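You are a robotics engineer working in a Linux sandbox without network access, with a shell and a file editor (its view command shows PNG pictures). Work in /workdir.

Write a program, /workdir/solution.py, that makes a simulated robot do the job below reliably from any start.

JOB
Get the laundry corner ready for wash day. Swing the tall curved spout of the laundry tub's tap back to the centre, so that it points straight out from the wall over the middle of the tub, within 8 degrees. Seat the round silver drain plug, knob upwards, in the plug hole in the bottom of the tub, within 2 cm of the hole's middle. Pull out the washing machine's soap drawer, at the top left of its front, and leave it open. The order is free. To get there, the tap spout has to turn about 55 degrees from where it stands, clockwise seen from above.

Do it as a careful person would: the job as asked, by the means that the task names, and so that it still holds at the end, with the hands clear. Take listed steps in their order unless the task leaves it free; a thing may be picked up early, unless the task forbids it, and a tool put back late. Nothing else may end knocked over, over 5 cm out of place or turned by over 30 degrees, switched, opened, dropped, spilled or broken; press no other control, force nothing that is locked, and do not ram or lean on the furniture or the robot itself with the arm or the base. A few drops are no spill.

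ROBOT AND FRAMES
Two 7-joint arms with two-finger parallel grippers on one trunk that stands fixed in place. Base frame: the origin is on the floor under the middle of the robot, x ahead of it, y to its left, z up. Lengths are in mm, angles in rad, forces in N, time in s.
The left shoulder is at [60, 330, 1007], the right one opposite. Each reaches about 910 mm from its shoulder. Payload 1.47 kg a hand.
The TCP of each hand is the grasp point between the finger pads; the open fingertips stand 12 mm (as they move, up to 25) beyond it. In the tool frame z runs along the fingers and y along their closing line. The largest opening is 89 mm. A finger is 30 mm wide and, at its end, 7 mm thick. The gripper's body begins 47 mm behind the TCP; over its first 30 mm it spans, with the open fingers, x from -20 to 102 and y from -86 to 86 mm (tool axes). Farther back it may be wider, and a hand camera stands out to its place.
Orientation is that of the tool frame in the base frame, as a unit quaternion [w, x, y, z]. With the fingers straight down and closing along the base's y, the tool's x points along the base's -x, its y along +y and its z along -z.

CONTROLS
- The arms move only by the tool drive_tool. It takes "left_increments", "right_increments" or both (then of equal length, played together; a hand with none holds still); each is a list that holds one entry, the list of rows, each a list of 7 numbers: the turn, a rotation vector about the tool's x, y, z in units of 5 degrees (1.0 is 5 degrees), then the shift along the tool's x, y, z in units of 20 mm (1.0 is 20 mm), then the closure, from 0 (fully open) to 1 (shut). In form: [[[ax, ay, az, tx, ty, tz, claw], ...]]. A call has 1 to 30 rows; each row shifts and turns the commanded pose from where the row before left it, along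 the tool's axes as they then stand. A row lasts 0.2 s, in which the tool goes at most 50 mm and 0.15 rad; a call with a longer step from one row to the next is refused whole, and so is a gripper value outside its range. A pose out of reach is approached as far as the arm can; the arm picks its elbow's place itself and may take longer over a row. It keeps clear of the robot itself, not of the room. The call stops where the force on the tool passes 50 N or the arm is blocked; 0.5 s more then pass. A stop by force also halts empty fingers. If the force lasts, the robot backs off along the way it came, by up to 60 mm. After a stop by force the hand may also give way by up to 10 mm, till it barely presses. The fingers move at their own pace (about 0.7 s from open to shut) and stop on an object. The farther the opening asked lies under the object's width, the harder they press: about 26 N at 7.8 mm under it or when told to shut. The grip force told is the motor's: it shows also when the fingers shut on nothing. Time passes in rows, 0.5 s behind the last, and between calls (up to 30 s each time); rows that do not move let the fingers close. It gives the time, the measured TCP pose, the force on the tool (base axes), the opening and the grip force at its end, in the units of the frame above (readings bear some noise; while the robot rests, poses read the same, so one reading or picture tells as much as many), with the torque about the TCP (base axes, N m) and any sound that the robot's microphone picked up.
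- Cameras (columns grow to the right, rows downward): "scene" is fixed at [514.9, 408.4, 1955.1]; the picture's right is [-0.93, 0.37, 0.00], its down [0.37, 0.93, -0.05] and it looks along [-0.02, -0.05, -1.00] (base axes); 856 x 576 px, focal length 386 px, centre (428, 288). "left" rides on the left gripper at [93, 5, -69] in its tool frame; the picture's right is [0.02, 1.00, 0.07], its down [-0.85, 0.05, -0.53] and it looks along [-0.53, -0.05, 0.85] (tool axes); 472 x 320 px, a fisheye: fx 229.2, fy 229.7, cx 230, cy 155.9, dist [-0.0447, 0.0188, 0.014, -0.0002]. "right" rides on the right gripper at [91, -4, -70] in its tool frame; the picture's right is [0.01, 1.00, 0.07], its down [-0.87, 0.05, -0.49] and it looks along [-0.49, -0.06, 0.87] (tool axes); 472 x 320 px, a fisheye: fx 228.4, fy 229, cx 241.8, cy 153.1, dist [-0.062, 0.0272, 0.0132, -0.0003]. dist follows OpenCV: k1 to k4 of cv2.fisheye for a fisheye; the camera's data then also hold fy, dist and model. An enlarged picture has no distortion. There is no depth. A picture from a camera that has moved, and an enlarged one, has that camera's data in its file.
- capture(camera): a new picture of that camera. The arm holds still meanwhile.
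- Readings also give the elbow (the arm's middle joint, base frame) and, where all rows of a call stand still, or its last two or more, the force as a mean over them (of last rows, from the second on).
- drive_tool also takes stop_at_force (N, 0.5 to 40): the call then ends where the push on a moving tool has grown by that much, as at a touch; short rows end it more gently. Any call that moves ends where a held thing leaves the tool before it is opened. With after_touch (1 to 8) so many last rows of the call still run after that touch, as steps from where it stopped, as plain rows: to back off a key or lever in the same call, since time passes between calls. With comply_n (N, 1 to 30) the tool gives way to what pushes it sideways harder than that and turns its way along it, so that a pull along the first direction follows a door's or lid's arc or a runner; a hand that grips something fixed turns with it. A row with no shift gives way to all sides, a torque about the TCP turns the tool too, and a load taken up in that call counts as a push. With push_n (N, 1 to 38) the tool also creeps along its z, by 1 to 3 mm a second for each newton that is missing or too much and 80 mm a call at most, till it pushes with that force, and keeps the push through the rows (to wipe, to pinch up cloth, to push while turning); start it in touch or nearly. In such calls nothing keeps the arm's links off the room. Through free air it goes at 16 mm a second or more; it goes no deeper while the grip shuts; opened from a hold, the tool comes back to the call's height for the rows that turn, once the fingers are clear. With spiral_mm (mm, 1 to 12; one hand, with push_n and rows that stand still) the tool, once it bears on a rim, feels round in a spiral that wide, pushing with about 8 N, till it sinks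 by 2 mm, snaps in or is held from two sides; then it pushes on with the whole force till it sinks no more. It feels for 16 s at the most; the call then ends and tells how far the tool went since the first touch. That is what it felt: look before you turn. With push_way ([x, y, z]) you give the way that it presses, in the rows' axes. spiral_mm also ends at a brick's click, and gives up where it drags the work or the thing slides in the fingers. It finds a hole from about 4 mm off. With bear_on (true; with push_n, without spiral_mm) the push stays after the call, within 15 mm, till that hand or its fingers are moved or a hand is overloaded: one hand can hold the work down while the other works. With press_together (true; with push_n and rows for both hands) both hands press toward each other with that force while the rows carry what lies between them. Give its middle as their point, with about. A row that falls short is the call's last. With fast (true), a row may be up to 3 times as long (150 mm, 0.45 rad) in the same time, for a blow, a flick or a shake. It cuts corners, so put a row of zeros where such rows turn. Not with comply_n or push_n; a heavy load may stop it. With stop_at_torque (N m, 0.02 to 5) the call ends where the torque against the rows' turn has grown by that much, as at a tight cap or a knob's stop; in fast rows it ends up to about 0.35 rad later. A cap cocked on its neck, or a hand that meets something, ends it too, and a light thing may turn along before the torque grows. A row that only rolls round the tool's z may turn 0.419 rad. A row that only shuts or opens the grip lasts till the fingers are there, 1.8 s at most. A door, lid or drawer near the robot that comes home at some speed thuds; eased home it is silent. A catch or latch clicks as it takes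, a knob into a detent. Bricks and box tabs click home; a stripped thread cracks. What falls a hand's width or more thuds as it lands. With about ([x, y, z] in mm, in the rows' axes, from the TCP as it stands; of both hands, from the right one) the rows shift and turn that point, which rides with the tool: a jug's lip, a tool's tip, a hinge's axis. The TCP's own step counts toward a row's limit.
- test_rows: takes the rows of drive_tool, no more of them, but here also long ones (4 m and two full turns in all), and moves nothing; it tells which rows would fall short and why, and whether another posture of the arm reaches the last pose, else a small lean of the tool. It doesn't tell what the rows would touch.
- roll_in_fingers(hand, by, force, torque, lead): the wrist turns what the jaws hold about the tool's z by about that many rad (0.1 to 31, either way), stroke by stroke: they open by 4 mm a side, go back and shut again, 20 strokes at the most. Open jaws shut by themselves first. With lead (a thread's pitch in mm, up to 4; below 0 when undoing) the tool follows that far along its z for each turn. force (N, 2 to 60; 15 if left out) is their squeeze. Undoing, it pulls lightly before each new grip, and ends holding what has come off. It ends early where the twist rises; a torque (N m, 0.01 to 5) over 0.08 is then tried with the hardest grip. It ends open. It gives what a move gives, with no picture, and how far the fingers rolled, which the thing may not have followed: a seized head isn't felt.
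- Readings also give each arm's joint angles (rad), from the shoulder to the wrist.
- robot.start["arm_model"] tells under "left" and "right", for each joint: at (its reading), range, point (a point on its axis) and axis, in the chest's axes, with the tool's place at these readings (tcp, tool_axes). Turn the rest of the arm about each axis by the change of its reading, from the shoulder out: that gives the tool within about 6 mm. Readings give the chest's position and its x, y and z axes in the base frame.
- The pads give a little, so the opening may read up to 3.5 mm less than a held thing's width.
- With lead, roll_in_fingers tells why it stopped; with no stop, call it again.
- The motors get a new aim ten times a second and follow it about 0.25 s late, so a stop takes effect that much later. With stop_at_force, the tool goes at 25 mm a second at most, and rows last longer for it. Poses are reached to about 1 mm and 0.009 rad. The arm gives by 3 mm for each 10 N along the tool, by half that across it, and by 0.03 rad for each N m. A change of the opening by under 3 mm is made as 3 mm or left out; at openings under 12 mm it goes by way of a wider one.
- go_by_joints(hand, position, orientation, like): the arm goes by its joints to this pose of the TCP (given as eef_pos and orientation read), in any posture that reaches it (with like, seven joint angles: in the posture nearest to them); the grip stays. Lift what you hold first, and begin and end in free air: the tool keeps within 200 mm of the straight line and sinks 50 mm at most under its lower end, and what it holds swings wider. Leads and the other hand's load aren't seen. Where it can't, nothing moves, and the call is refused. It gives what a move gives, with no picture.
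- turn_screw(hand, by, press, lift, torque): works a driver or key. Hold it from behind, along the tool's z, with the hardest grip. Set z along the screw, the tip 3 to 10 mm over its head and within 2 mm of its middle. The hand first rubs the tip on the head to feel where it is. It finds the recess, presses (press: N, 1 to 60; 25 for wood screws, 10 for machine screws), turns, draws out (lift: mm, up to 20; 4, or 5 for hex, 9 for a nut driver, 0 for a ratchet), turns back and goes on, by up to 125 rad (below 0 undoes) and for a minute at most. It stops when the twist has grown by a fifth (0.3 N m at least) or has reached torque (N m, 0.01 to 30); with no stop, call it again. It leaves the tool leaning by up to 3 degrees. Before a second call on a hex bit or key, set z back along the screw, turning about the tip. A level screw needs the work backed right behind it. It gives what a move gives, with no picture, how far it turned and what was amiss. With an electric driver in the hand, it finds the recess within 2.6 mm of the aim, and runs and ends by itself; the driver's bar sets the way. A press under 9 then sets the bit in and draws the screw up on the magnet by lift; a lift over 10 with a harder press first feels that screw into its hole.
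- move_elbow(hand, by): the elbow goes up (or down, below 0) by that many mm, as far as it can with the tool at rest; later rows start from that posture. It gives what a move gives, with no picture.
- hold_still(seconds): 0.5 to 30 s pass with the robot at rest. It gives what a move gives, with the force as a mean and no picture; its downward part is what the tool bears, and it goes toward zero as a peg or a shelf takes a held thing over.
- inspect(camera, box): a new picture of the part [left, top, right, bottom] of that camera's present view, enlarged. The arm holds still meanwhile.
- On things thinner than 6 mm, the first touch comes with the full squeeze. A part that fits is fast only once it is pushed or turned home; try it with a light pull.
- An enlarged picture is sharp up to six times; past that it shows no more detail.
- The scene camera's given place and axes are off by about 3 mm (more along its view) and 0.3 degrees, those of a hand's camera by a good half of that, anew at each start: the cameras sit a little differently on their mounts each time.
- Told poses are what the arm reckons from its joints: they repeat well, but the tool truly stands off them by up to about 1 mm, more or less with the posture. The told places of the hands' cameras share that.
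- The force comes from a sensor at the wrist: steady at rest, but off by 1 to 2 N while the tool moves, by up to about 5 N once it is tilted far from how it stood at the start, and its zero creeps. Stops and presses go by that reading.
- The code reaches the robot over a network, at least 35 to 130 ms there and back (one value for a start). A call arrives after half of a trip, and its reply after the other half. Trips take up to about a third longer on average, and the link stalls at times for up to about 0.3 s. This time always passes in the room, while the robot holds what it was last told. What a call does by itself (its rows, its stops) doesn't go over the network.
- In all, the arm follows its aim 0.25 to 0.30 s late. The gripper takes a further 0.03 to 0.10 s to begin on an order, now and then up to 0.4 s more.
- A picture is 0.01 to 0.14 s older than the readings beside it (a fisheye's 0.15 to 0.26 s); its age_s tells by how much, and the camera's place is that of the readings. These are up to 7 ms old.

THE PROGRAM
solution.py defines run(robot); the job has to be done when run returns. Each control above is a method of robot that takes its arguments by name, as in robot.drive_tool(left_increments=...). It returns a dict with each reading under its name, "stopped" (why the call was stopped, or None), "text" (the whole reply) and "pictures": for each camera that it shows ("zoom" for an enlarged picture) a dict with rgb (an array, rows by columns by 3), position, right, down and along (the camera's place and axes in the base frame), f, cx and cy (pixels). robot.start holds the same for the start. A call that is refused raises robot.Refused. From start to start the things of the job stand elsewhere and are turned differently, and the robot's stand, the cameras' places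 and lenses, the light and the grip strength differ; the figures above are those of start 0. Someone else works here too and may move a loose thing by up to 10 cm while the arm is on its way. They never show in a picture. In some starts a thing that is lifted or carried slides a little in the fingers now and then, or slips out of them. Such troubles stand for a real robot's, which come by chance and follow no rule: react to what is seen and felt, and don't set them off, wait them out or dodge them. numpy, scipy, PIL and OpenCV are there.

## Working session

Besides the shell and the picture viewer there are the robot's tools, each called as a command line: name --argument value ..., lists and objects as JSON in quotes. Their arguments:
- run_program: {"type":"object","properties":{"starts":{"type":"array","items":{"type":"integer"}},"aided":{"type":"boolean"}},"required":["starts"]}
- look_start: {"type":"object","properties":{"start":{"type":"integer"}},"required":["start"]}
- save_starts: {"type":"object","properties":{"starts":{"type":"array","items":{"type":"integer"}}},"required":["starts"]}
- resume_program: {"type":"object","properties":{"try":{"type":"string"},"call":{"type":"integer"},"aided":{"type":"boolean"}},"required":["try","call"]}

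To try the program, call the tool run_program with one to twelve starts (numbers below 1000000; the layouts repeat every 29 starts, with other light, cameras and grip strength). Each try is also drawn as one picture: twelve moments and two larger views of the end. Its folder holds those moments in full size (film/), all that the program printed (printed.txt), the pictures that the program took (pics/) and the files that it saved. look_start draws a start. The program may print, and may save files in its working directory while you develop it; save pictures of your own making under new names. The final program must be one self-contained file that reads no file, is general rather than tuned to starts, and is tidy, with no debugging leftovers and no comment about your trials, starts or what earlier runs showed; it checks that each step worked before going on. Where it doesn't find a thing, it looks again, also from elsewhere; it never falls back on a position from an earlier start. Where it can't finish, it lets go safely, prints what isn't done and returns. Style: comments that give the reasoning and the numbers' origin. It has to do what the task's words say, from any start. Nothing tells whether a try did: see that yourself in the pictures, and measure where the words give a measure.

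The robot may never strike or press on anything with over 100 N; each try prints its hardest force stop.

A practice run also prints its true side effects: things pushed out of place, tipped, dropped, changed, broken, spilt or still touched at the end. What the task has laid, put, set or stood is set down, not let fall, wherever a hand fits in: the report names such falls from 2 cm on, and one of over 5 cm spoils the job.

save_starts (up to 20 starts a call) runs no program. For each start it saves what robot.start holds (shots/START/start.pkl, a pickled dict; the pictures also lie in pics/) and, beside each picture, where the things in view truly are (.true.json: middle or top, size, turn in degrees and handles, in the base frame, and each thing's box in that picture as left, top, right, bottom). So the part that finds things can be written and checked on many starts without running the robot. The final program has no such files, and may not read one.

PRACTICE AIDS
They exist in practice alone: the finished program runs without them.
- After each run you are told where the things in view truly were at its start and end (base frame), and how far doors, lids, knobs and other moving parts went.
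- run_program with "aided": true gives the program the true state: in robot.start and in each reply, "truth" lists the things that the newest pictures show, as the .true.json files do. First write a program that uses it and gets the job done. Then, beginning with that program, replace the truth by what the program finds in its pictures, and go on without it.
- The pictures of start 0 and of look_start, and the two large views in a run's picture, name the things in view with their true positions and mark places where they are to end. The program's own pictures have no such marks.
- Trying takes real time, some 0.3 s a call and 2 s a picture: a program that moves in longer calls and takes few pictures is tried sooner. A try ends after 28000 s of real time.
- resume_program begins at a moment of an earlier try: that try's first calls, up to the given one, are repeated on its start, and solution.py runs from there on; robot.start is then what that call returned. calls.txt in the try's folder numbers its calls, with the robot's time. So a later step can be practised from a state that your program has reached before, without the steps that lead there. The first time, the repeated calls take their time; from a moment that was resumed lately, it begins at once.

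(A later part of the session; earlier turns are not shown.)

View /tmp/z.png

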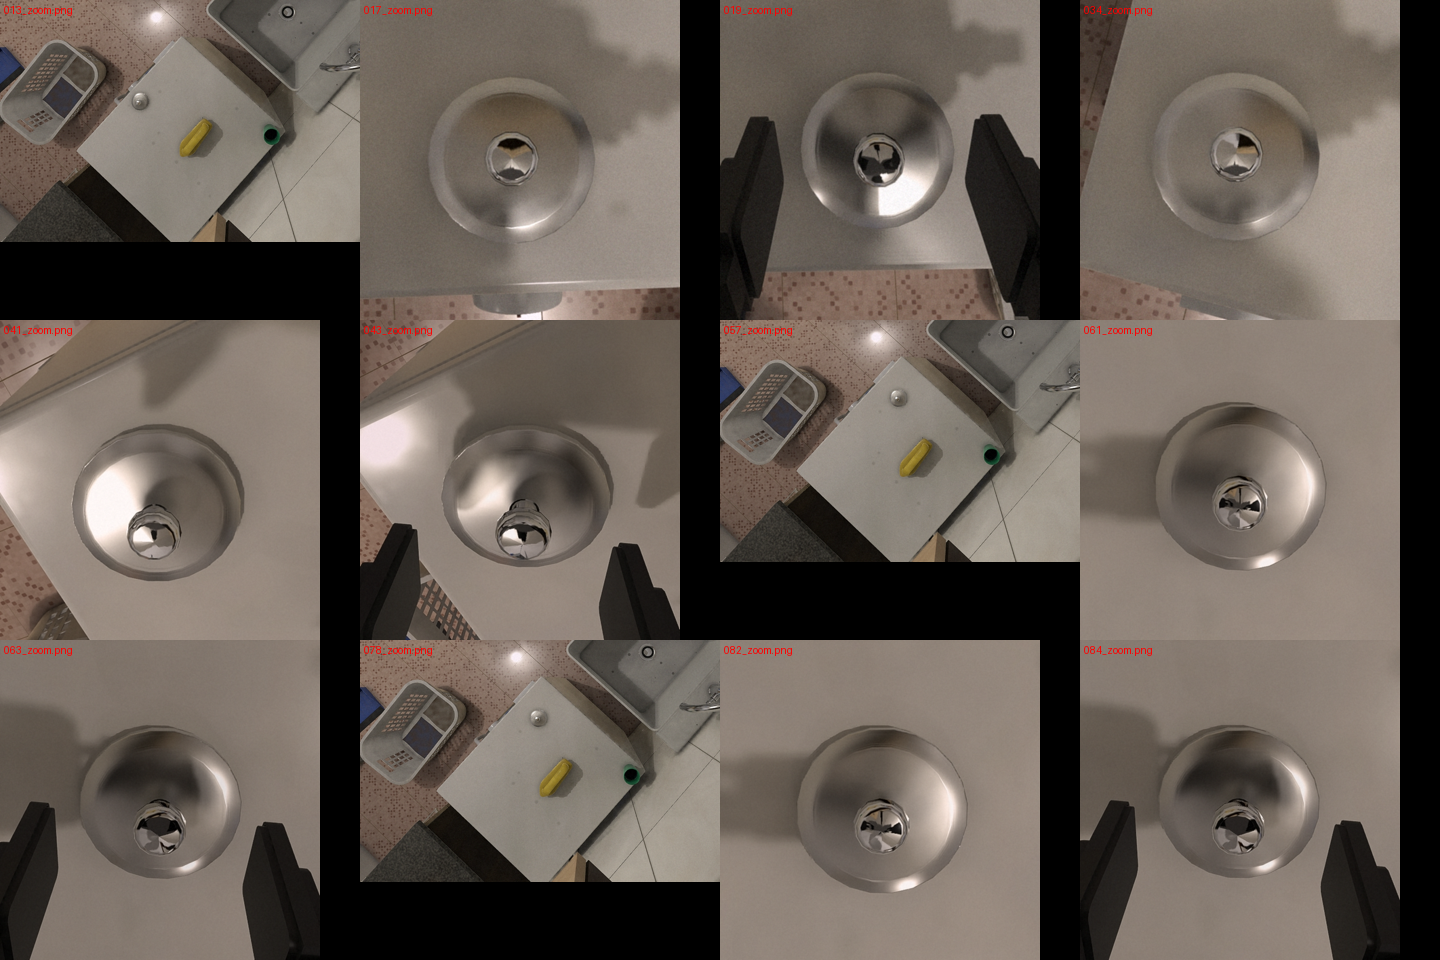

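View /tmp/z2.png

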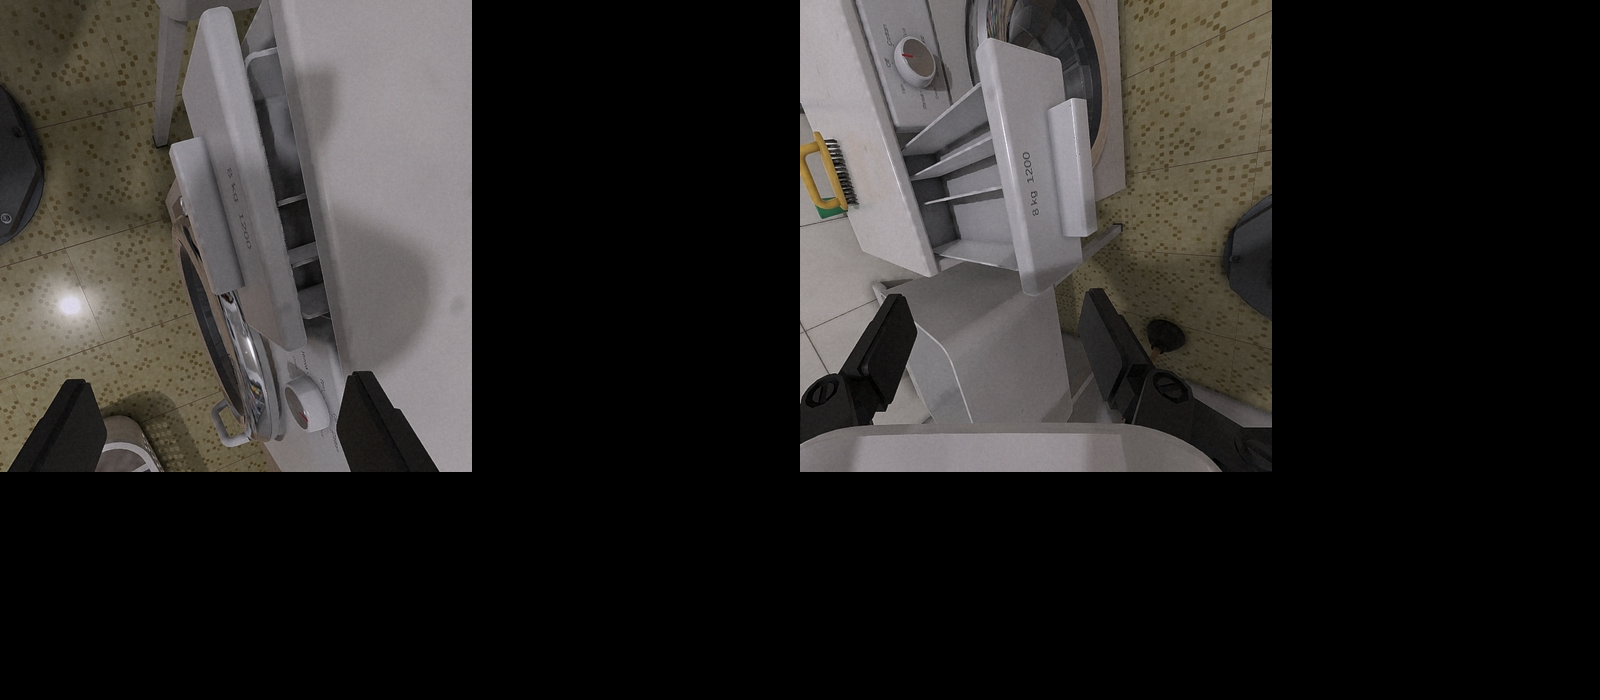

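```bash
cd /workdir && ls && ls runs | tail -15 && wc -l solution.py src/*.py && cmp solution.py dev/final_b.py && cat runs/029_start411/printed.txt && cat runs/029_start411/calls.txt | tail -40
```

```text
__pycache__
dev
pics
runs
shots
solution.py
src
start0
028_start219
028_start222
028_start305
029_start400
029_start401
029_start402
029_start403
029_start404
029_start405
029_start406
029_start407
029_start408
029_start409
029_start410
029_start411
  1223 solution.py
    66 src/a_head.py
   247 src/b_see.py
   190 src/c_arm.py
   282 src/d_body.py
   101 src/e_find.py
   346 src/f_steps.py
  2455 total
Done.
29 47.4 s inspect
30 51.1 s go_by_joints
31 52.6 s go_by_joints
32 54.2 s go_by_joints
33 60.3 s drive_tool
34 62.1 s drive_tool
35 67.5 s drive_tool
36 69.7 s drive_tool
37 71.1 s drive_tool
38 72.7 s drive_tool
39 74.5 s go_by_joints
40 76.2 s go_by_joints
41 77.9 s go_by_joints
42 78.0 s inspect
43 81.5 s go_by_joints
44 84.6 s go_by_joints
45 84.6 s inspect
46 86.4 s go_by_joints
47 86.4 s inspect
48 88.7 s go_by_joints
49 90.6 s go_by_joints
50 92.2 s drive_tool
51 96.8 s drive_tool
52 98.3 s drive_tool
53 102.9 s drive_tool
54 106.7 s drive_tool
55 107.5 s drive_tool
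56 109.3 s drive_tool
57 110.5 s drive_tool
58 112.0 s drive_tool
59 114.2 s go_by_joints
60 115.8 s go_by_joints
61 117.5 s go_by_joints
62 119.1 s go_by_joints
63 119.2 s inspect
64 122.2 s go_by_joints
65 125.1 s go_by_joints
66 125.2 s inspect
67 125.3 s inspect
68 125.6 s inspect
```

```bash
cd /workdir && cat src/e_find.py
```

```text
# ---------------------------------------------------------------- finding the things

SCENE = ("scene", None)
# Where the plug can lie: the surface's corners and height, and hand-camera stations over it.
SURFACES = [((TOP_LEFT - 20, TOP_FRONT - 20), (TOP_RIGHT + 20, TOP_BACK + 20), TOP_Z,
             [("right", (700, -250, 700)), ("left", (480, -150, 700))]),
            ((-TUB_HALF, TUB_FRONT), (TUB_HALF, TUB_BACK), 0,
             [("left", (0, -100, 480)), ("left", (100, -200, 560))])]


def block(low, high):
    return np.array(list(itertools.product(*zip(low, high))), float)


def survey(body):
    """Set the corner frame: roughly from afar, then on the plug hole as seen from close by."""
    # Until the walls are known the arms stay put, so "elsewhere" is the other cameras.
    fresh = (body.robot.capture(camera=c)["pictures"][c] for c in ("scene", *HANDS))
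    for picture in itertools.chain([body.first_view["scene"].picture], fresh):
        frame, support = find_corner(picture)
        DBG("corner", frame.numbers, support)
        if support > 0.4:       # the arms may hide half of the outline
            break
    else:
        raise Trouble("the tub and the washing machine are not to be seen")
    body.frame = body.scene_frame = frame
    # Resting arms keep out of the scene camera's view of the plug hole.
    sight = np.linspace(0 * Z, frame.from_base(body.first_view["scene"].eye), 25)
    body.loose = np.c_[sight, np.full(len(sight), 2 * PLUG_R)]
    for hand in ("right", "left"):
        body.choose_rest(hand)
    body.loose = np.zeros((0, 4))
    find_spout(body)
    stations = [("left", eye) for eye in ((0, -30, 300), (0, -100, 380), (60, -160, 480))]
    for view in body.views(block((-65, -65, 0), (65, 65, 0)), stations):
        (_, place), = view.search([DRAIN], (-70, -70), (70, 70), 0, 1.5, 1)
        place = view.fit(lambda n: moved(DRAIN, n), place)
        DBG("drain", body.frame.to_base(place), view.support(moved(DRAIN, place)))
        if view.support(moved(DRAIN, place)) > 0.6 and np.linalg.norm(place) < 35:
            body.frame = Frame(*frame.to_base(place), frame.numbers[3])
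            return
    raise Trouble("the plug hole is not to be seen")


def find_spout(body):
    for hand in HANDS:
        body.park(hand)
    angles = np.arange(-75, 75, 0.5)
    sweep = np.vstack([spout_axis(angle) + up * Z for angle in angles[::20] for up in (-20, 30)])
    for view in body.views(sweep, [SCENE, ("left", (0, -220, 720)), ("left", (150, -250, 650))]):
        angle = best_of(view, lambda a: spout_outline(a, view.eye), angles, 0.45, play=5)
        if angle is not None:
            body.spout = angle
            return angle
    raise Trouble("the spout is not to be seen")


def find_drawer(body):
    x, y, z = np.mean(LEDGE_X), PANEL_Y - max(body.drawer, 20), LEDGE_Z[1]
    stations = [(hand, (x, y - out, z + up)) for hand in ("right", "left")
                for out, up in ((130, 200), (90, 260), (60, 340))]
    for view in body.views(block((x - 120, y - 70, z - 30), (x + 120, PANEL_Y, z + 70)), stations):
        opening = best_of(view, drawer_outline, np.arange(-12, 215), 0.37, play=1)
        if opening is not None:
            body.drawer = opening
            return opening
    raise Trouble("the drawer is not to be seen")


def note_loose_things(body, view):
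    """The coloured things on the machine's top, as balls piled up to a cup's height (85 mm)."""
    image, places = view.plan((TOP_LEFT + 15, TOP_FRONT + 15), (TOP_RIGHT - 15, TOP_BACK - 15),
                              TOP_Z + 40, 15)
    colour = coloured(image)
    things = places[colour & (cv2.blur(1.0 * colour, (3, 3)) > 0.3)]    # lone specks are glints
    body.loose = np.vstack([np.c_[things + up * Z, np.full(len(things), 18)] for up in (-5, 28)])


def find_plug(body):
    """Look on the machine and in the tub: with the scene camera, then with the hands'."""
    for hand in HANDS:
        body.park(hand)
    for by_hand in (False, True):
        for low, high, floor, stations in SURFACES:
            area = block((*low, floor), (*high, floor))
            for view in body.views(area, stations if by_hand else [SCENE]):
                if floor == TOP_Z:
                    note_loose_things(body, view)
                plug = plug_in(view, low, high, floor)
                if plug is not None:
                    return plug
    raise Trouble("no upright plug is to be seen on the machine or in the tub")


def plug_close_up(body, hand, near):
    """Where the plug under the hand is now; None if it isn't within 25 mm of where it should be."""
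    reach = PLUG_R + 25
    view = body.look(hand, moved(ring(reach), near)[:, :3])
    return plug_in(view, near[:2] - reach, near[:2] + reach, near[2])
```

```bash
cd /workdir && cat src/a_head.py src/b_see.py
```

```text
"""Get the laundry corner ready: centre the tap's spout, seat the plug, pull out the soap drawer.

The tub and the washing machine are found by fitting their outlines to the pictures. That gives
the "corner frame": origin in the middle of the plug hole, x along the wall towards the machine,
y into the wall, z up. Spout, plug and drawer are each looked for just before they are handled,
and looked at again afterwards. The arms don't avoid the room by themselves, so every move is
first tried on a model of the arm and the furniture. Lengths are in mm.
"""
import itertools

import cv2
import numpy as np
from scipy.ndimage import map_coordinates
from scipy.optimize import least_squares
from scipy.spatial.distance import cdist
from scipy.spatial.transform import Rotation

X, Y, Z = np.eye(3)
HANDS = ("left", "right")
WIDE = 89                           # the jaws' largest opening

# Shapes of the things in the corner frame, triangulated from pictures of them.
RIM_Z, RIM_WIDTH = 320, 9
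TUB_HALF, TUB_FRONT, TUB_BACK = 278, -275, 208
WALL_Y, SIDE_WALL_X = 325, -425
DRAIN_RINGS = (20.4, 30.7)          # the two edges of the black gap in the plug hole
TOP_Z = 300                         # the machine's top
TOP_LEFT, TOP_RIGHT, TOP_FRONT, TOP_BACK = 407, 1003, -272, 277
PIVOT = np.array([0.0, 272, 0])     # the spout's upright axis
SPOUT_REACH, SPOUT_BEND_Z, SPOUT_MOUTH_Z, TUBE_R = 190, 565, 520, 11
PANEL_X, PANEL_Z = (416, 624), (172, 270)     # the drawer's front panel
PANEL_Y, PANEL_THICK = -274, 21               # its face, when shut
LEDGE_X, LEDGE_Z, LEDGE_DEPTH = (461, 579), (193, 217), 24    # its handle, a level ledge
PLUG_R, PLUG_RIM_Z, DISC_TOP = 34, 4, 8       # the plug's disc; heights count from its foot
KNOB_Z, KNOB_WIDTH = 23, 19.5


# ---------------------------------------------------------------- geometry

def unit(v):
    return v / (np.linalg.norm(v, axis=-1, keepdims=True) + 1e-12)


def turn(axis, degrees):
    return Rotation.from_rotvec(np.radians(degrees) * axis).as_matrix()


def bearing(v):
    return np.degrees(np.arctan2(v[1], v[0]))


class Frame:
    """An upright frame, given in the robot's base frame."""

    def __init__(self, x, y, z, yaw):
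        self.numbers = np.array([x, y, z, yaw], float)
        self.origin, self.axes = self.numbers[:3], turn(Z, yaw)
        self.matrix = np.r_[np.c_[self.axes, self.origin], [[0, 0, 0, 1]]]

    def to_base(self, points):
        return points @ self.axes.T + self.origin

    def from_base(self, points):
        return (points - self.origin) @ self.axes


# ---------------------------------------------------------------- outlines
# An outline is an array with a row for each point: its place (3), the edge's direction (3) and
# the direction in which the picture gets lighter across the edge (3; zero where either may be).

def line(a, b, light=0 * X, step=10):
    a, b = np.array(a, float), np.array(b, float)
    points = np.linspace(a, b, max(2, int(np.linalg.norm(b - a) / step)))
    return np.hstack([points, np.tile(np.r_[unit(b - a), light], (len(points), 1))])


def ring(radius, z=0, light_outside=0, count=48):
    angles = np.linspace(0, 2 * np.pi, count, endpoint=False)
    out = np.c_[np.cos(angles), np.sin(angles), 0 * angles]
    return np.hstack([radius * out + z * Z, np.cross(Z, out), light_outside * out])


def moved(outline, shift, axes=np.eye(3)):
    result = (outline.reshape(-1, 3) @ axes.T).reshape(-1, 9)
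    result[:, :3] += shift
    return result


def furniture_outline():
    """The machine's top and the tub's rim, both lighter than what lies beside them."""
    left, right, front, back = TOP_LEFT, TOP_RIGHT, TOP_FRONT, TOP_BACK
    edges = [line((left, front, TOP_Z), (left, back, TOP_Z), X),
             line((right, front, TOP_Z), (right, back, TOP_Z), -X),
             line((left, front, TOP_Z), (right, front, TOP_Z), Y),
             line((left, back, TOP_Z), (right, back, TOP_Z), -Y)]
    for inset, sign in ((0, 1), (RIM_WIDTH, -1)):
        x, y, corner = TUB_HALF - inset, TUB_FRONT + inset, 35    # the corners are rounded
        edges += [line((-x, y + corner, RIM_Z), (-x, TUB_BACK - corner, RIM_Z), sign * X),
                  line((x, y + corner, RIM_Z), (x, TUB_BACK - corner, RIM_Z), -sign * X),
                  line((corner - x, y, RIM_Z), (x - corner, y, RIM_Z), sign * Y)]
    return np.vstack(edges)


def spout_axis(angle):
    """Points along the middle of the spout; at angle 0 it points straight out from the wall."""
    r = SPOUT_REACH / 2
    bend = np.linspace(0, np.pi, 25)
    out = np.r_[np.zeros(8), r - r * np.cos(bend), np.full(4, 2 * r)]
    up = np.r_[np.linspace(420, SPOUT_BEND_Z, 9)[:-1], SPOUT_BEND_Z + r * np.sin(bend),
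               np.linspace(SPOUT_BEND_Z, SPOUT_MOUTH_Z, 5)[1:]]
    return PIVOT + np.outer(out, turn(Z, angle) @ -Y) + np.outer(up, Z)


def spout_outline(angle, eye):
    """Both sides of the spout's tube as they are seen from the eye."""
    middle = spout_axis(angle)
    along = unit(np.gradient(middle, axis=0))
    side = unit(np.cross(along, middle - eye))
    return np.vstack([np.hstack([middle + s * side, along, 0 * side]) for s in (TUBE_R, -TUBE_R)])


def drawer_outline(opening):
    """The edges of the drawer's panel and handle that show from in front and above."""
    (left, right), (bottom, top), (under, over) = PANEL_X, PANEL_Z, LEDGE_Z
    face = PANEL_Y - opening
    tip, back = face - LEDGE_DEPTH, face + PANEL_THICK - 2      # the back edge is rounded off
    edges = [line((left, back, top), (right, back, top), step=6)]
    edges += [line((x, face, bottom), (x, face, top), step=3) for x in PANEL_X]
    edges += [line((LEDGE_X[0], y, z), (LEDGE_X[1], y, z), step=4)
              for y, z in ((face, over), (tip, over), (tip, under))]
    edges += [line((x, tip, over), (x, y, z), step=2)
              for x in LEDGE_X for y, z in ((face, over), (tip, under))]
    return np.vstack(edges)


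FURNITURE = furniture_outline()
DRAIN = np.vstack([ring(DRAIN_RINGS[0], 0, -1, 24), ring(DRAIN_RINGS[1], 0, 1, 24)])
DISC, KNOB = ring(PLUG_R, PLUG_RIM_Z), ring(KNOB_WIDTH / 2, KNOB_Z)


# ---------------------------------------------------------------- seeing

COLOURED = 0.22     # a saturation above that of tinted greys, and under that of shaded plastic


class View:
    """A picture, with its camera's place and axes expressed in a given frame."""

    def __init__(self, picture, frame):
        self.picture, self.frame = picture, frame
        self.eye = frame.from_base(np.array(picture["position"], float))
        self.axes = np.array([picture[k] for k in ("right", "down", "along")]) @ frame.axes
        self.rgb = np.asarray(picture["rgb"], np.float32)
        # Slopes of the logarithm don't depend on how bright the light is.
        grey = cv2.GaussianBlur(np.log(self.rgb.mean(axis=2) + 15), (0, 0), 0.8)
        self.slopes = np.gradient(grey)[::-1]

    def pixels(self, points):
        p = self.picture
        x, y, z = np.moveaxis((points - self.eye) @ self.axes.T, -1, 0)
        if p.get("model") == "fisheye":
            r = np.hypot(x, y) + 1e-9
            a = np.arctan2(r, z)
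            scale = a * (1 + sum(k * a ** (2 * i + 2) for i, k in enumerate(p["dist"]))) / r
        else:
            scale = 1 / np.maximum(z, 1)
        # The picture's centre is counted from a pixel's corner, an array index from its middle.
        return np.stack([p["cx"] + p["f"] * x * scale,
                         p["cy"] + p.get("fy", p["f"]) * y * scale], axis=-1) - 0.5

    def plan(self, low, high, z, step):
        """The level plane at height z as if seen from above, and the places of its pixels."""
        x, y = np.meshgrid(np.arange(low[0], high[0], step), np.arange(low[1], high[1], step))
        places = np.dstack([x, y, np.full(x.shape, float(z))])
        shrink = step * self.picture["f"] / np.linalg.norm(places.mean(axis=(0, 1)) - self.eye)
        source = cv2.GaussianBlur(self.rgb, (0, 0), max(0.5, shrink / 2))
        return cv2.remap(source, self.pixels(places).astype(np.float32), None,
                         cv2.INTER_LINEAR, borderValue=(np.nan,) * 3), places

    def _trace(self, outline):
        """An outline's pixels, their normals (to the light side) and which have such a side."""
        at = self.pixels(outline[:, :3])
        along = unit(self.pixels(outline[:, :3] + outline[:, 3:6]) - at)
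        normal = along[:, ::-1] * [1, -1]
        light = ((self.pixels(outline[:, :3] + outline[:, 6:]) - at) * normal).sum(axis=1)
        return at, np.where(light[:, None] < 0, -normal, normal), outline[:, 6:].any(axis=1)

    def _slope(self, at):
        return np.stack([map_coordinates(s, [at[..., 1], at[..., 0]], order=1)
                         for s in self.slopes], axis=-1)

    def match(self, outline, play, faint=0.015):
        """How well edges follow the outline: 1 if all along, about 0 on clutter or on nothing.

        The outline may shift by play mm across the view; the best shift is given as well.
        Slopes under faint, which is about the grain's, hardly count.
        """
        _, normal, sided = self._trace(outline)
        shifts = np.array(list(itertools.product(range(-play, play + 1), repeat=2))) @ self.axes[:2]
        slope = self._slope(self.pixels(outline[:, :3] + shifts[:, None]))
        across, whole = (slope * normal).sum(axis=2), (slope ** 2).sum(axis=2)
        agree = (2 * across ** 2 - whole) / (whole + faint ** 2)
        support = np.where(sided & (across < 0), -abs(agree), agree).mean(axis=1)
        return support.max(), shifts[support.argmax()]

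    def support(self, outline, play=0, **more):
        return self.match(outline, play, **more)[0]

    def fit(self, outline_of, numbers, reaches=(6, 3, 2)):
        """Change the numbers until outline_of(numbers) lies on the edges within reach (pixels)."""
        numbers = first = np.array(numbers, float)
        for reach in reaches:
            at, normal, sided = self._trace(outline_of(numbers))
            offsets = np.linspace(-reach, reach, 41)
            probes = at[:, None] + offsets[:, None] * normal[:, None]
            across = (self._slope(probes) * normal[:, None]).sum(axis=2)
            across = np.where(sided[:, None], across, abs(across))
            best = across.argmax(axis=1)
            seen = (across.max(axis=1) > 0.008) & (best > 0) & (best < len(offsets) - 1)
            edge = probes[np.arange(len(best)), best]

            def misfit(n):
                # The faint pull towards the first guess holds what the edges leave open.
                off = ((self.pixels(outline_of(n)[:, :3]) - edge) * normal).sum(axis=1)
                return np.r_[off[seen], 0.02 * (n - first)]

            numbers = least_squares(misfit, numbers, loss="cauchy", f_scale=reach / 4).x
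        return numbers

    def search(self, outlines, low, high, z, step, count):
        """Slide level outlines over a plane; gives the best matches as (outline's index, place)."""
        image, places = self.plan(low, high, z, step)
        gy, gx = np.nan_to_num(np.gradient(np.log(image.mean(axis=2) + 15)))
        # Doubling the slope's angle makes both senses of an edge count alike.
        field = (gx + 1j * gy) ** 2 / (gx ** 2 + gy ** 2 + 0.02 ** 2)
        field = np.dstack([field.real, field.imag]).astype(np.float32)
        found = []
        for index, outline in enumerate(outlines):
            cells = np.round(outline[:, :2] / step).astype(int)
            half = abs(cells).max()
            across = -(outline[:, 3] + 1j * outline[:, 4]) ** 2 / len(outline)
            stamp = np.zeros((2 * half + 1, 2 * half + 1, 2), np.float32)
            np.add.at(stamp, (cells[:, 1] + half, cells[:, 0] + half),
                      np.c_[across.real, across.imag])
            padded = np.pad(field, ((half, half), (half, half), (0, 0)))
            match = cv2.matchTemplate(padded, stamp, cv2.TM_CCORR)
            peaks = match == cv2.dilate(match, np.ones((9, 9)))
            values, spots = match[peaks], places[peaks]
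            found += [(values[i], index, spots[i]) for i in np.argsort(-values)[:count]]
        return [entry[1:] for entry in sorted(found, key=lambda entry: -entry[0])[:count]]


def coloured(image):
    """Which pixels aren't grey, once the colour cast (that of the median pixel) is taken out."""
    seen = image[np.isfinite(image[..., 0])] + 10       # the offset calms the grain in the dark
    even = (image + 10) / (np.median(unit(seen), axis=0) if len(seen) else 1)
    return 1 - even.min(axis=2) / even.max(axis=2) > COLOURED


def fit_corner(picture, guess):
    """The corner frame as this picture shows it, and how well the picture supports it."""
    view = View(picture, Frame(0, 0, 0, 0))

    def outline_of(n):
        return moved(np.vstack([FURNITURE, DRAIN]), n[:3], turn(Z, n[3]))

    numbers = view.fit(outline_of, guess, (8, 5, 3, 2))
    return Frame(*numbers), view.support(outline_of(numbers))


def find_corner(picture):
    """Search all places within the arms' reach, and all headings, for the tub and the machine."""
    height = 850    # a washing machine's standard height; the fit then finds the true one
    yaws = np.arange(-180, 180, 2.0)
    middle = FURNITURE[:, :3].mean(axis=0) * [1, 1, 0] + TOP_Z * Z
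    outlines = [moved(moved(FURNITURE, -middle), 0, turn(Z, yaw)) for yaw in yaws]
    view = View(picture, Frame(0, 0, 0, 0))
    fits = [fit_corner(picture, [*(place - turn(Z, yaws[i]) @ middle), yaws[i]])
            for i, place in view.search(outlines, (-700, -1400), (1500, 1400), height, 10, 6)]
    return max(fits, key=lambda fit: fit[1])


def best_of(view, outline_of, values, least, play=0):
    """The value whose outline the picture supports best, or None if that is less than least."""
    support = np.array([view.support(outline_of(value), play) for value in values])
    DBG("best", values[support.argmax()], support.max(), support[abs(values - values[support.argmax()]) > 6].max())
    return values[support.argmax()] if support.max() >= least else None


def plug_in(view, low, high, floor):
    """Where the plug stands, knob upwards, on this part of a level surface; None if nowhere."""
    image, places = view.plan(low, high, floor + PLUG_RIM_Z, 3)
    colour, found, best = coloured(image), None, 0
    for _, rough in view.search([DISC], low, high, floor + PLUG_RIM_Z, 1.5, 8):
        if colour[np.linalg.norm(places - rough, axis=2) < PLUG_R].mean() > 0.2:
            continue
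        # Disc and knob together settle the place; the camera's distance may be 8 mm off.
        sight = unit(rough - view.eye)
        starts = [rough - PLUG_RIM_Z * Z + further * sight for further in range(-8, 9, 4)]
        matches = [(*view.match(moved(np.r_[DISC, KNOB], start), 9), start) for start in starts]
        support, shift, start = max(matches, key=lambda match: match[0])
        place = start + shift
        disc, knob = (view.support(moved(part, place), 1) for part in (DISC, KNOB))
        # The drain is round and shiny too, but a plug hides the black ring where it covers it.
        covered = DRAIN[np.linalg.norm(DRAIN[:, :2] - place[:2], axis=1) < PLUG_R]
        bare = len(covered) > 12 and view.support(covered, 6, faint=0.08) > 0.7
        DBG("  plug?", place, disc, knob, len(covered) and view.support(covered, 6, faint=0.08)) if support > max(best, 0.3) else (0)
        # Chrome mirrors its surroundings, so either part alone may be faint.
        if support > best and min(disc, knob) > 0.28 and disc + knob > 0.87 and not bare:
            found, best = place + sight * (floor - place[2]) / sight[2], support
    return found
```

```bash
cd /workdir && cat src/f_steps.py
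```

```text
# ---------------------------------------------------------------- holding

def take_hold(body, hand, thickness, name):
    """Squeeze, and check by the width that it is this thing, give or take a slanting grip."""
    if not 0.5 * thickness < body.grip(hand, 0) < 1.6 * thickness:
        raise Trouble(f"the fingers missed the {name}")


def haul(body, hand, poses):
    """Move what is held along its guide at 50 mm a second, and make up for the arm's give."""
    body.move(hand, poses, 10)
    last = poses[-1] @ np.linalg.inv(poses[-2])
    stride = (poses[-1] - poses[-2])[:3, 3]
    lag = (poses[-1] - body.tool(hand))[:3, 3] @ unit(stride)
    if lag > 3:
        onward = finely([poses[-1], last @ poses[-1]], 1, 1)
        body.move(hand, [onward[min(int(lag), len(onward)) - 1]], 10)


def let_go(body, hand, retreat):
    """Open by half, which is enough to come free and touches nothing beside; then back off."""
    body.grip(hand, WIDE / 2 + 5)
    body.move(hand, retreat, 20)
    body.grip(hand, WIDE)


# ---------------------------------------------------------------- the plug

HOVER = 79      # from this far back the camera sees the whole plug between the open fingers
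TIP_GAIN = 1.5  # the fingertips come forward by about this much as they close on the knob
EASY = -25      # the merit of a low carry with fair room and a tilt of 45 degrees


def knob_grasp(plug, heading, tilt):
    """The hand on the plug's knob, its fingers tilted from upright towards the heading."""
    out, sin, cos = turn(Z, heading) @ X, np.sin(np.radians(tilt)), np.cos(np.radians(tilt))
    z, x = sin * out - cos * Z, cos * out + sin * Z
    # The knob is short, so the fingers' lowest corner goes right down onto the disc, as nearly
    # under the knob as leaves the knob's middle 9 mm inside the pads' edges.
    corner = plug + DISC_TOP * Z - FINGER_HALF * (cos - sin) * abs(cos - sin) * out
    return pose(corner + FINGER_HALF * x - FINGERTIP * z, z, x)


def carry_poses(plug, goal, heading, tilt, swing, lift):
    """Hover, grasp, lifted, across, over the goal and set down; the plug stays level throughout."""
    grasp = knob_grasp(plug, heading, tilt)
    lifted, over = plug + lift * Z, goal + 30 * Z
    # Into the tub the way leads down as soon as the hand is well inside the rim.
    share = 1 - 100 / plug[0] if plug[2] - goal[2] > 100 and plug[0] > TUB_HALF else 0.85
    across = lifted + share * (goal - plug) * [1, 1, 0]
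    stations = ((lifted, 0), (across, share * swing), (over, swing), (goal, swing))
    return [backed(grasp, HOVER), grasp] + [shifted(turned(grasp, plug, by), place - plug)
                                            for place, by in stations]


def carry_way(*arguments):
    poses = carry_poses(*arguments)
    poses.append(backed(poses[-1], HOVER))
    legs = zip(poses, poses[1:], (2, 2, 14, 7, 1, 2))
    return poses[:1] + [step for a, b, count in legs for step in between(a, b, count)]


def crowding(body, way):
    """How deep the fingers and the plug in them reach into the loose things, summed over a way."""
    balls, way = np.vstack([HAND_BALLS[-FINGER_BALLS:], (0, 0, FINGERTIP, PLUG_R)]), np.array(way)
    centres = np.einsum("nab,jb->nja", way[:, :3, :3], balls[:, :3]) + way[:, None, :3, 3]
    return (balls[:, 3] - ball_distance(centres, body.loose)).max(axis=1, initial=0).sum()


def plan_carry(body, hand, plug, goal):
    """How this hand can best carry the plug there, tilting no more than it must to reach.

    Gives a merit (-inf if it can't), the styles of carrying and their options.
    """
    facing, facing_goal = (bearing(place - body.shoulder(hand)) for place in (plug, goal))
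    headings = facing + np.arange(-120, 121, 20)
    best = -np.inf, [], []
    for tilt in (0, 7, 14, 22, 32, 45, 60, 70, 80):
        grasps = [knob_grasp(plug, heading, tilt) for heading in headings]
        reachable = {i for i, _, _ in body.options(hand, [[backed(g, HOVER), g] for g in grasps])}
        styles = [(headings[i], tilt, facing_goal - facing + extra, lift)
                  for i in reachable for extra in (0, -40, 40, -80, 80) for lift in (45, 115)]
        if not styles:
            continue
        ways = [carry_way(plug, goal, *style) for style in styles]
        # The high way, over the other things, is dearer: a plug that slips should not fall far.
        costs = [tilt + abs(swing) / 15 + lift / 3 + 2 * crowding(body, way)
                 for (_, _, swing, lift), way in zip(styles, ways)]
        options = body.options(hand, ways, costs, 4)
        if options and options[0][2] > best[0]:
            best = options[0][2], styles, options
        elif best[0] > EASY:
            break
    return best


def choose_carry(body, plug):
    """Who carries the plug where: to the hole, or else to where the left hand can take it over."""
    edge = PLUG_R + 25
    spots = np.array([(x, y, TOP_Z) for x in range(TOP_LEFT + edge, TOP_RIGHT - edge, 40)
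                      for y in range(TOP_FRONT + edge, TOP_BACK - edge, 40)], float)
    far = np.linalg.norm(spots - body.shoulder("left"), axis=1)
    usable = far < np.linalg.norm(plug - body.shoulder("left")) - 15
    usable &= (ball_distance(spots, body.loose) > 2 * PLUG_R) & (plug[0] > TUB_HALF)
    relays = itertools.product(spots[usable][np.argsort(far[usable])][:3], HANDS[::-1])
    plans = []
    for goal, hand in [(0 * Z, "left"), *relays]:
        plans.append((*plan_carry(body, hand, plug, goal), hand, goal))
        if plans[-1][0] > EASY:
            break
    merit, *plan = max(plans, key=lambda entry: entry[0])
    if merit == -np.inf:
        raise Trouble("the plug lies out of reach")
    return plan


def pick_up(body, hand, plug, style):
    """From the hover: take the knob and tell where the plug stood, or None if it has moved off."""
    hover = body.tool(hand)
    for opening in (62, 45):    # wide for the second look; then so that the tips are over the disc
        seen = plug_close_up(body, hand, plug)
        if seen is None or np.linalg.norm(seen - plug) > 20:
            let_go(body, hand, [hover])
            return None
        plug, grasp = seen, knob_grasp(seen, *style[:2])
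        body.closure[hand] = 1 - opening / WIDE
        body.move(hand, [shifted(grasp, 26 * Z)], 20)       # the tips are still above the knob
    # The camera is least sure of distance, so the height is taken from a touch on the disc.
    if body.touch(hand, shifted(grasp, -18 * Z)):
        DBG("felt", (body.tool(hand) - grasp)[:3, 3])
        plug = plug + ((body.tool(hand) - grasp)[2, 3] + TIP_GAIN) * Z
        body.move(hand, [knob_grasp(plug, *style[:2])])
    take_hold(body, hand, KNOB_WIDTH, "plug's knob")
    return plug


def set_down(body, hand, down):
    """Lower the plug by feel, so that it stands before the fingers open."""
    body.move(hand, [shifted(down, 25 * Z)])
    body.touch(hand, shifted(down, -22 * Z))
    DBG("set", (body.tool(hand) - down)[:3, 3])
    let_go(body, hand, [backed(down, HOVER)])


def carry(body, hand, plug, goal, style):
    _, grasp, lifted, across, over, down = carry_poses(plug, goal, *style)
    held = body.width(hand)
    stopped = body.follow(hand, [lifted], 15)
    if body.width(hand) < held - 2:     # the pads are on the knob's rounded top
        stopped = "the knob is sliding out"
    stopped = stopped or body.follow(hand, [across, over], 45)
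    if body.width(hand) < KNOB_WIDTH / 3:
        raise Trouble("the plug slipped out of the fingers")
    if stopped:
        # Still holding it: put it on the surface below, or else back where it came from.
        here = body.tool(hand)
        if here[0, 3] < TUB_HALF - 100:
            set_down(body, hand, shifted(here, (down - here)[2, 3] * Z))
        else:
            body.move(hand, [lifted])
            set_down(body, hand, grasp)
        raise Trouble(f"the hand with the plug was stopped ({stopped})")
    set_down(body, hand, down)


def seat_plug(body):
    plug = find_plug(body)
    for _ in range(6):
        # Within 10 mm, half of what is allowed, the disc lies wholly inside the drain's ring.
        if np.linalg.norm(plug[:2]) < 10:
            return
        styles, options, hand, goal = choose_carry(body, plug)
        style = styles[body.begin(hand, options)]
        DBG("carry", hand, goal, np.round(style), options[0][2])
        plug = pick_up(body, hand, plug, style)
        if plug is not None:
            carry(body, hand, plug, goal, style)
            plug = plug_close_up(body, hand, goal)
        if plug is None:
            plug = find_plug(body)
    raise Trouble("the plug doesn't come to lie in its hole")


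# ---------------------------------------------------------------- the spout

def spout_way(start, end, skew, pitch, camera):
    """Approach, grasp, swing and retreat; the hand holds the upright piece over the mouth."""
    out = turn(Z, start) @ -Y
    tube = PIVOT + SPOUT_REACH * out + (SPOUT_BEND_Z - FINGER_HALF - 2) * Z
    z = np.cos(np.radians(pitch)) * turn(Z, skew) @ -out - np.sin(np.radians(pitch)) * Z
    grasp = pose(tube - 8 * z, z, camera * Z)
    arc = [turned(grasp, PIVOT, angle - start) for angle in np.linspace(start, end, 9)]
    return [backed(grasp, 60), backed(grasp, 30), *arc, backed(arc[-1], 30), backed(arc[-1], 60)]


def plan_swing(body):
    """Go to the spout, for the whole swing or else for as much of it as one grip allows."""
    styles = list(itertools.product(range(-80, 41, 10), (-15, 0, 15, 30), (1, -1)))
    costs = [abs(skew) / 10 + abs(pitch) / 2 - 3 * camera for skew, pitch, camera in styles]
    for hand in HANDS:
        for end in body.spout * np.array([0, 0.35, 0.6, 0.8]):
            ways = [spout_way(body.spout, end, *style) for style in styles]
            angle, body.spout = body.spout, 180     # it moves with the hand, so it isn't in its way
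            options = body.options(hand, ways, costs)
            body.spout = angle
            if options:
                DBG("spout style", hand, end, styles[options[0][0]], options[0][2])
                return hand, ways[body.begin(hand, options)], end
    raise Trouble("no hand can get at the spout")


def centre_spout(body):
    for _ in range(6):
        # This leaves over half of the 8 degrees for the camera's error.
        if abs(find_spout(body)) < 3.5:
            return
        hand, way, end = plan_swing(body)
        body.touch(hand, way[2])
        take_hold(body, hand, 2 * TUBE_R, "spout")
        haul(body, hand, way[3:-2])
        body.spout = end
        let_go(body, hand, way[-2:])
    raise Trouble("the spout doesn't stay in the centre")


# ---------------------------------------------------------------- the drawer

RUNNERS = 200       # how far the drawer can slide
FINGER_GAP = 62     # from this opening on a finger fits between the panel and the machine's top


def ledge_way(start, end, skew, pitch, camera):
    """Approach, grasp, pull and retreat; the hand pinches the ledge from above and below."""
    level = turn(Z, skew) @ Y
    z = turn(Z, skew) @ turn(X, -pitch) @ Y
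    # The fingers' nearest corner keeps 3 mm off the panel; a slanting hand takes the near end.
    gap = 3 + FINGER_HALF * abs(level[0]) - 20 * z[2] * level[1]
    tip = np.array([np.mean(LEDGE_X) - 35 * level[0], PANEL_Y - start - gap, np.mean(LEDGE_Z)])
    grasp = pose(tip - FINGERTIP * z + 12 * z[2] * Z, z, camera * np.cross(Z, z))
    pulled = shifted(grasp, (start - end) * Y)
    return [backed(grasp, 50), grasp, *between(grasp, pulled, 6), backed(pulled, 40)]


def panel_way(start, end, tilt, lean, camera):
    """The same for a hand that takes the panel's top edge from above, once that stands out."""
    z = turn(X, lean) @ turn(Y, tilt) @ -Z
    # 40 mm left of the middle lies the tray's widest compartment, which takes the inner finger.
    tip = np.array([np.mean(PANEL_X) - 40, PANEL_Y - start + PANEL_THICK / 2, PANEL_Z[1] - 16])
    grasp = pose(tip - FINGERTIP * z, z, camera * X)
    pulled = shifted(grasp, (start - end) * Y)
    return [shifted(grasp, 60 * Z), grasp, *between(grasp, pulled, 6), shifted(pulled, 60 * Z)]


def fully_open(body):
    """How far to pull: all the way, unless the panel would come within 3 mm of the trunk."""
    edge = line((PANEL_X[0], PANEL_Y, PANEL_Z[0]), (PANEL_X[1], PANEL_Y, PANEL_Z[0]))[:, :3]
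    for opening in range(RUNNERS):
        if box_distance(body.frame.to_base(edge - opening * Y), TRUNK_BOXES).min() < 3:
            return opening
    return RUNNERS


def plan_pull(body, goal):
    """Go to the drawer. Where the trunk leaves no room for the whole pull by the handle, the
    handle is pulled until the panel can be taken from above."""
    # After a whole pull, a hand that slants by more than 45 degrees would be wedged in.
    plans = [(ledge_way, np.ptp(LEDGE_Z), range(-45, 46, 15), [0], goal)]
    if body.drawer > FINGER_GAP:
        plans.insert(0, (panel_way, PANEL_THICK, (0, -20, 20), [0], goal))
    else:
        plans += [(ledge_way, np.ptp(LEDGE_Z), range(-75, 76, 15), pitches, FINGER_GAP + more)
                  for pitches in ([0], [12, 24]) for more in (25, 10)]
    for way_of, thickness, skews, pitches, end in plans:
        styles = list(itertools.product(skews, pitches, (1, -1)))
        ways = [way_of(body.drawer, end, *style) for style in styles]
        costs = [abs(skew) / 3 + pitch for skew, pitch, _ in styles]
        for hand in ("right", "left"):
            options = body.options(hand, ways, costs, 40)
            if options:
                DBG("drawer style", hand, way_of.__name__[:5], end, styles[options[0][0]], options[0][2])
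                return hand, ways[body.begin(hand, options)], thickness, end
    raise Trouble("no hand can get at the drawer")


def open_drawer(body):
    goal = fully_open(body)
    for _ in range(5):
        if find_drawer(body) > goal - 20:   # half a metre from its origin the frame may be 10 off
            return
        hand, way, thickness, end = plan_pull(body, goal)
        body.grip(hand, thickness + 28)
        body.touch(hand, way[1])
        take_hold(body, hand, thickness, "drawer")
        # The grip has drawn the hand to the handle's true place; pulling from there doesn't bind.
        way = [shifted(step, (body.tool(hand) - way[1])[:3, 3]) for step in way]
        body.drawer = end
        haul(body, hand, way[2:-2])
        # The last piece goes by feel, and the drawer is eased off whatever stops it.
        if body.touch(hand, shifted(way[-2], -10 * Y) if end == goal else way[-2]):
            body.move(hand, [shifted(body.tool(hand), 6 * Y)])
        let_go(body, hand, [shifted(way[-1], (body.tool(hand) - way[-2])[1, 3] * Y)])
    raise Trouble("the drawer doesn't stay out")


# ---------------------------------------------------------------- the job

def come_free(body):
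    """Open any hand that is at work, where it stands, and draw it back."""
    for hand in HANDS:
        if body.closure[hand] > 0:
            here = body.tool(hand)
            body.follow(hand, [here])       # takes the strain out of the arm
            body.grip(hand, WIDE / 2)
            body.follow(hand, [backed(here, 50)], 10, stop_at_force=15)
            body.grip(hand, WIDE)


def attempt(body, step, tries):
    """Do a step, beginning it anew after trouble; gives the last trouble, or None once done."""
    for _ in range(tries):
        try:
            return step(body)
        except (Trouble, body.robot.Refused) as trouble:
            reason = str(trouble)
            print(f"Setback: {reason}.")
            come_free(body)
    return reason


def clear_hands(body):
    for hand in HANDS:
        body.park(hand)


def run(robot):
    body = Body(robot)
    jobs = {seat_plug: "seating the plug", centre_spout: "centring the spout",
            open_drawer: "opening the drawer", clear_hands: "clearing the hands"}
    undone = dict.fromkeys(jobs, attempt(body, survey, 2))
    if not any(undone.values()):
        # The plug goes in while the spout is still out of the arm's way. Each step begins with
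        # a look and does nothing if all is well, so the repeats at the end are the final check.
        for step in (seat_plug, centre_spout, open_drawer, seat_plug, centre_spout, clear_hands):
            undone[step] = attempt(body, step, 5)
    report = [f"Not done: {jobs[step]} ({reason})." for step, reason in undone.items() if reason]
    print("\n".join(report) or "Done.")
```

```bash
cd /workdir && ls runs/029_start411 runs/029_start411/pics; ls dev; cat dev/build.sh
```

```text
runs/029_start411:
calls.txt
film
film.png
pics
printed.txt
solution.py

runs/029_start411/pics:
000_left.json
000_left.png
000_right.json
000_right.png
000_scene.json
000_scene.png
005_zoom.json
005_zoom.png
009_zoom.json
009_zoom.png
012_zoom.json
012_zoom.png
016_zoom.json
016_zoom.png
018_zoom.json
018_zoom.png
034_zoom.json
034_zoom.png
037_zoom.json
037_zoom.png
055_zoom.json
055_zoom.png
059_zoom.json
059_zoom.png
061_zoom.json
061_zoom.png
082_zoom.json
082_zoom.png
086_zoom.json
086_zoom.png
087_zoom.json
087_zoom.png
088_zoom.json
088_zoom.png
F_009_start0.npy
F_009_start2.npy
F_011_start1.npy
F_011_start12.npy
F_011_start16.npy
F_011_start17.npy
F_011_start3.npy
F_011_start4.npy
F_011_start5.npy
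F_011_start6.npy
F_011_start7.npy
F_011_start77.npy
F_011_start8.npy
F_011_start9.npy
build.sh
camfix.npy
common.py
ed.py
exp1.py
exp2.py
exp3.py
exp4.py
f0.txt
f1.txt
fake.py
fake2.py
fake3.py
fake_stubs.py
final_a.py
final_b.py
hook.py
kin0.py
lg.sh
lib.py
lib0.py
m.png
m0.png
m1.png
m2.png
meas.py
mont.py
ortho.py
ortho2.py
ov.py
slides.py
sm.py
t2.py
t3.py
t4.py
t5.py
t6.py
t7.py
t_c2.py
t_corner.py
t_dr.py
t_dr2.py
t_dr3.py
t_far.py
t_fp.py
t_ik.py
t_mv.py
t_room.py
t_see.py
t_sp2.py
t_sp3.py
t_spout.py
tri.py
#!/bin/bash
cd /workdir; cat src/[a-f]_*.py > solution.py
if [ "$1" != final ]; then cat dev/hook.py $1 >> solution.py; else sed -i '/^ *DBG(.*)$/d' solution.py; fi
python3 -m py_compile solution.py
```

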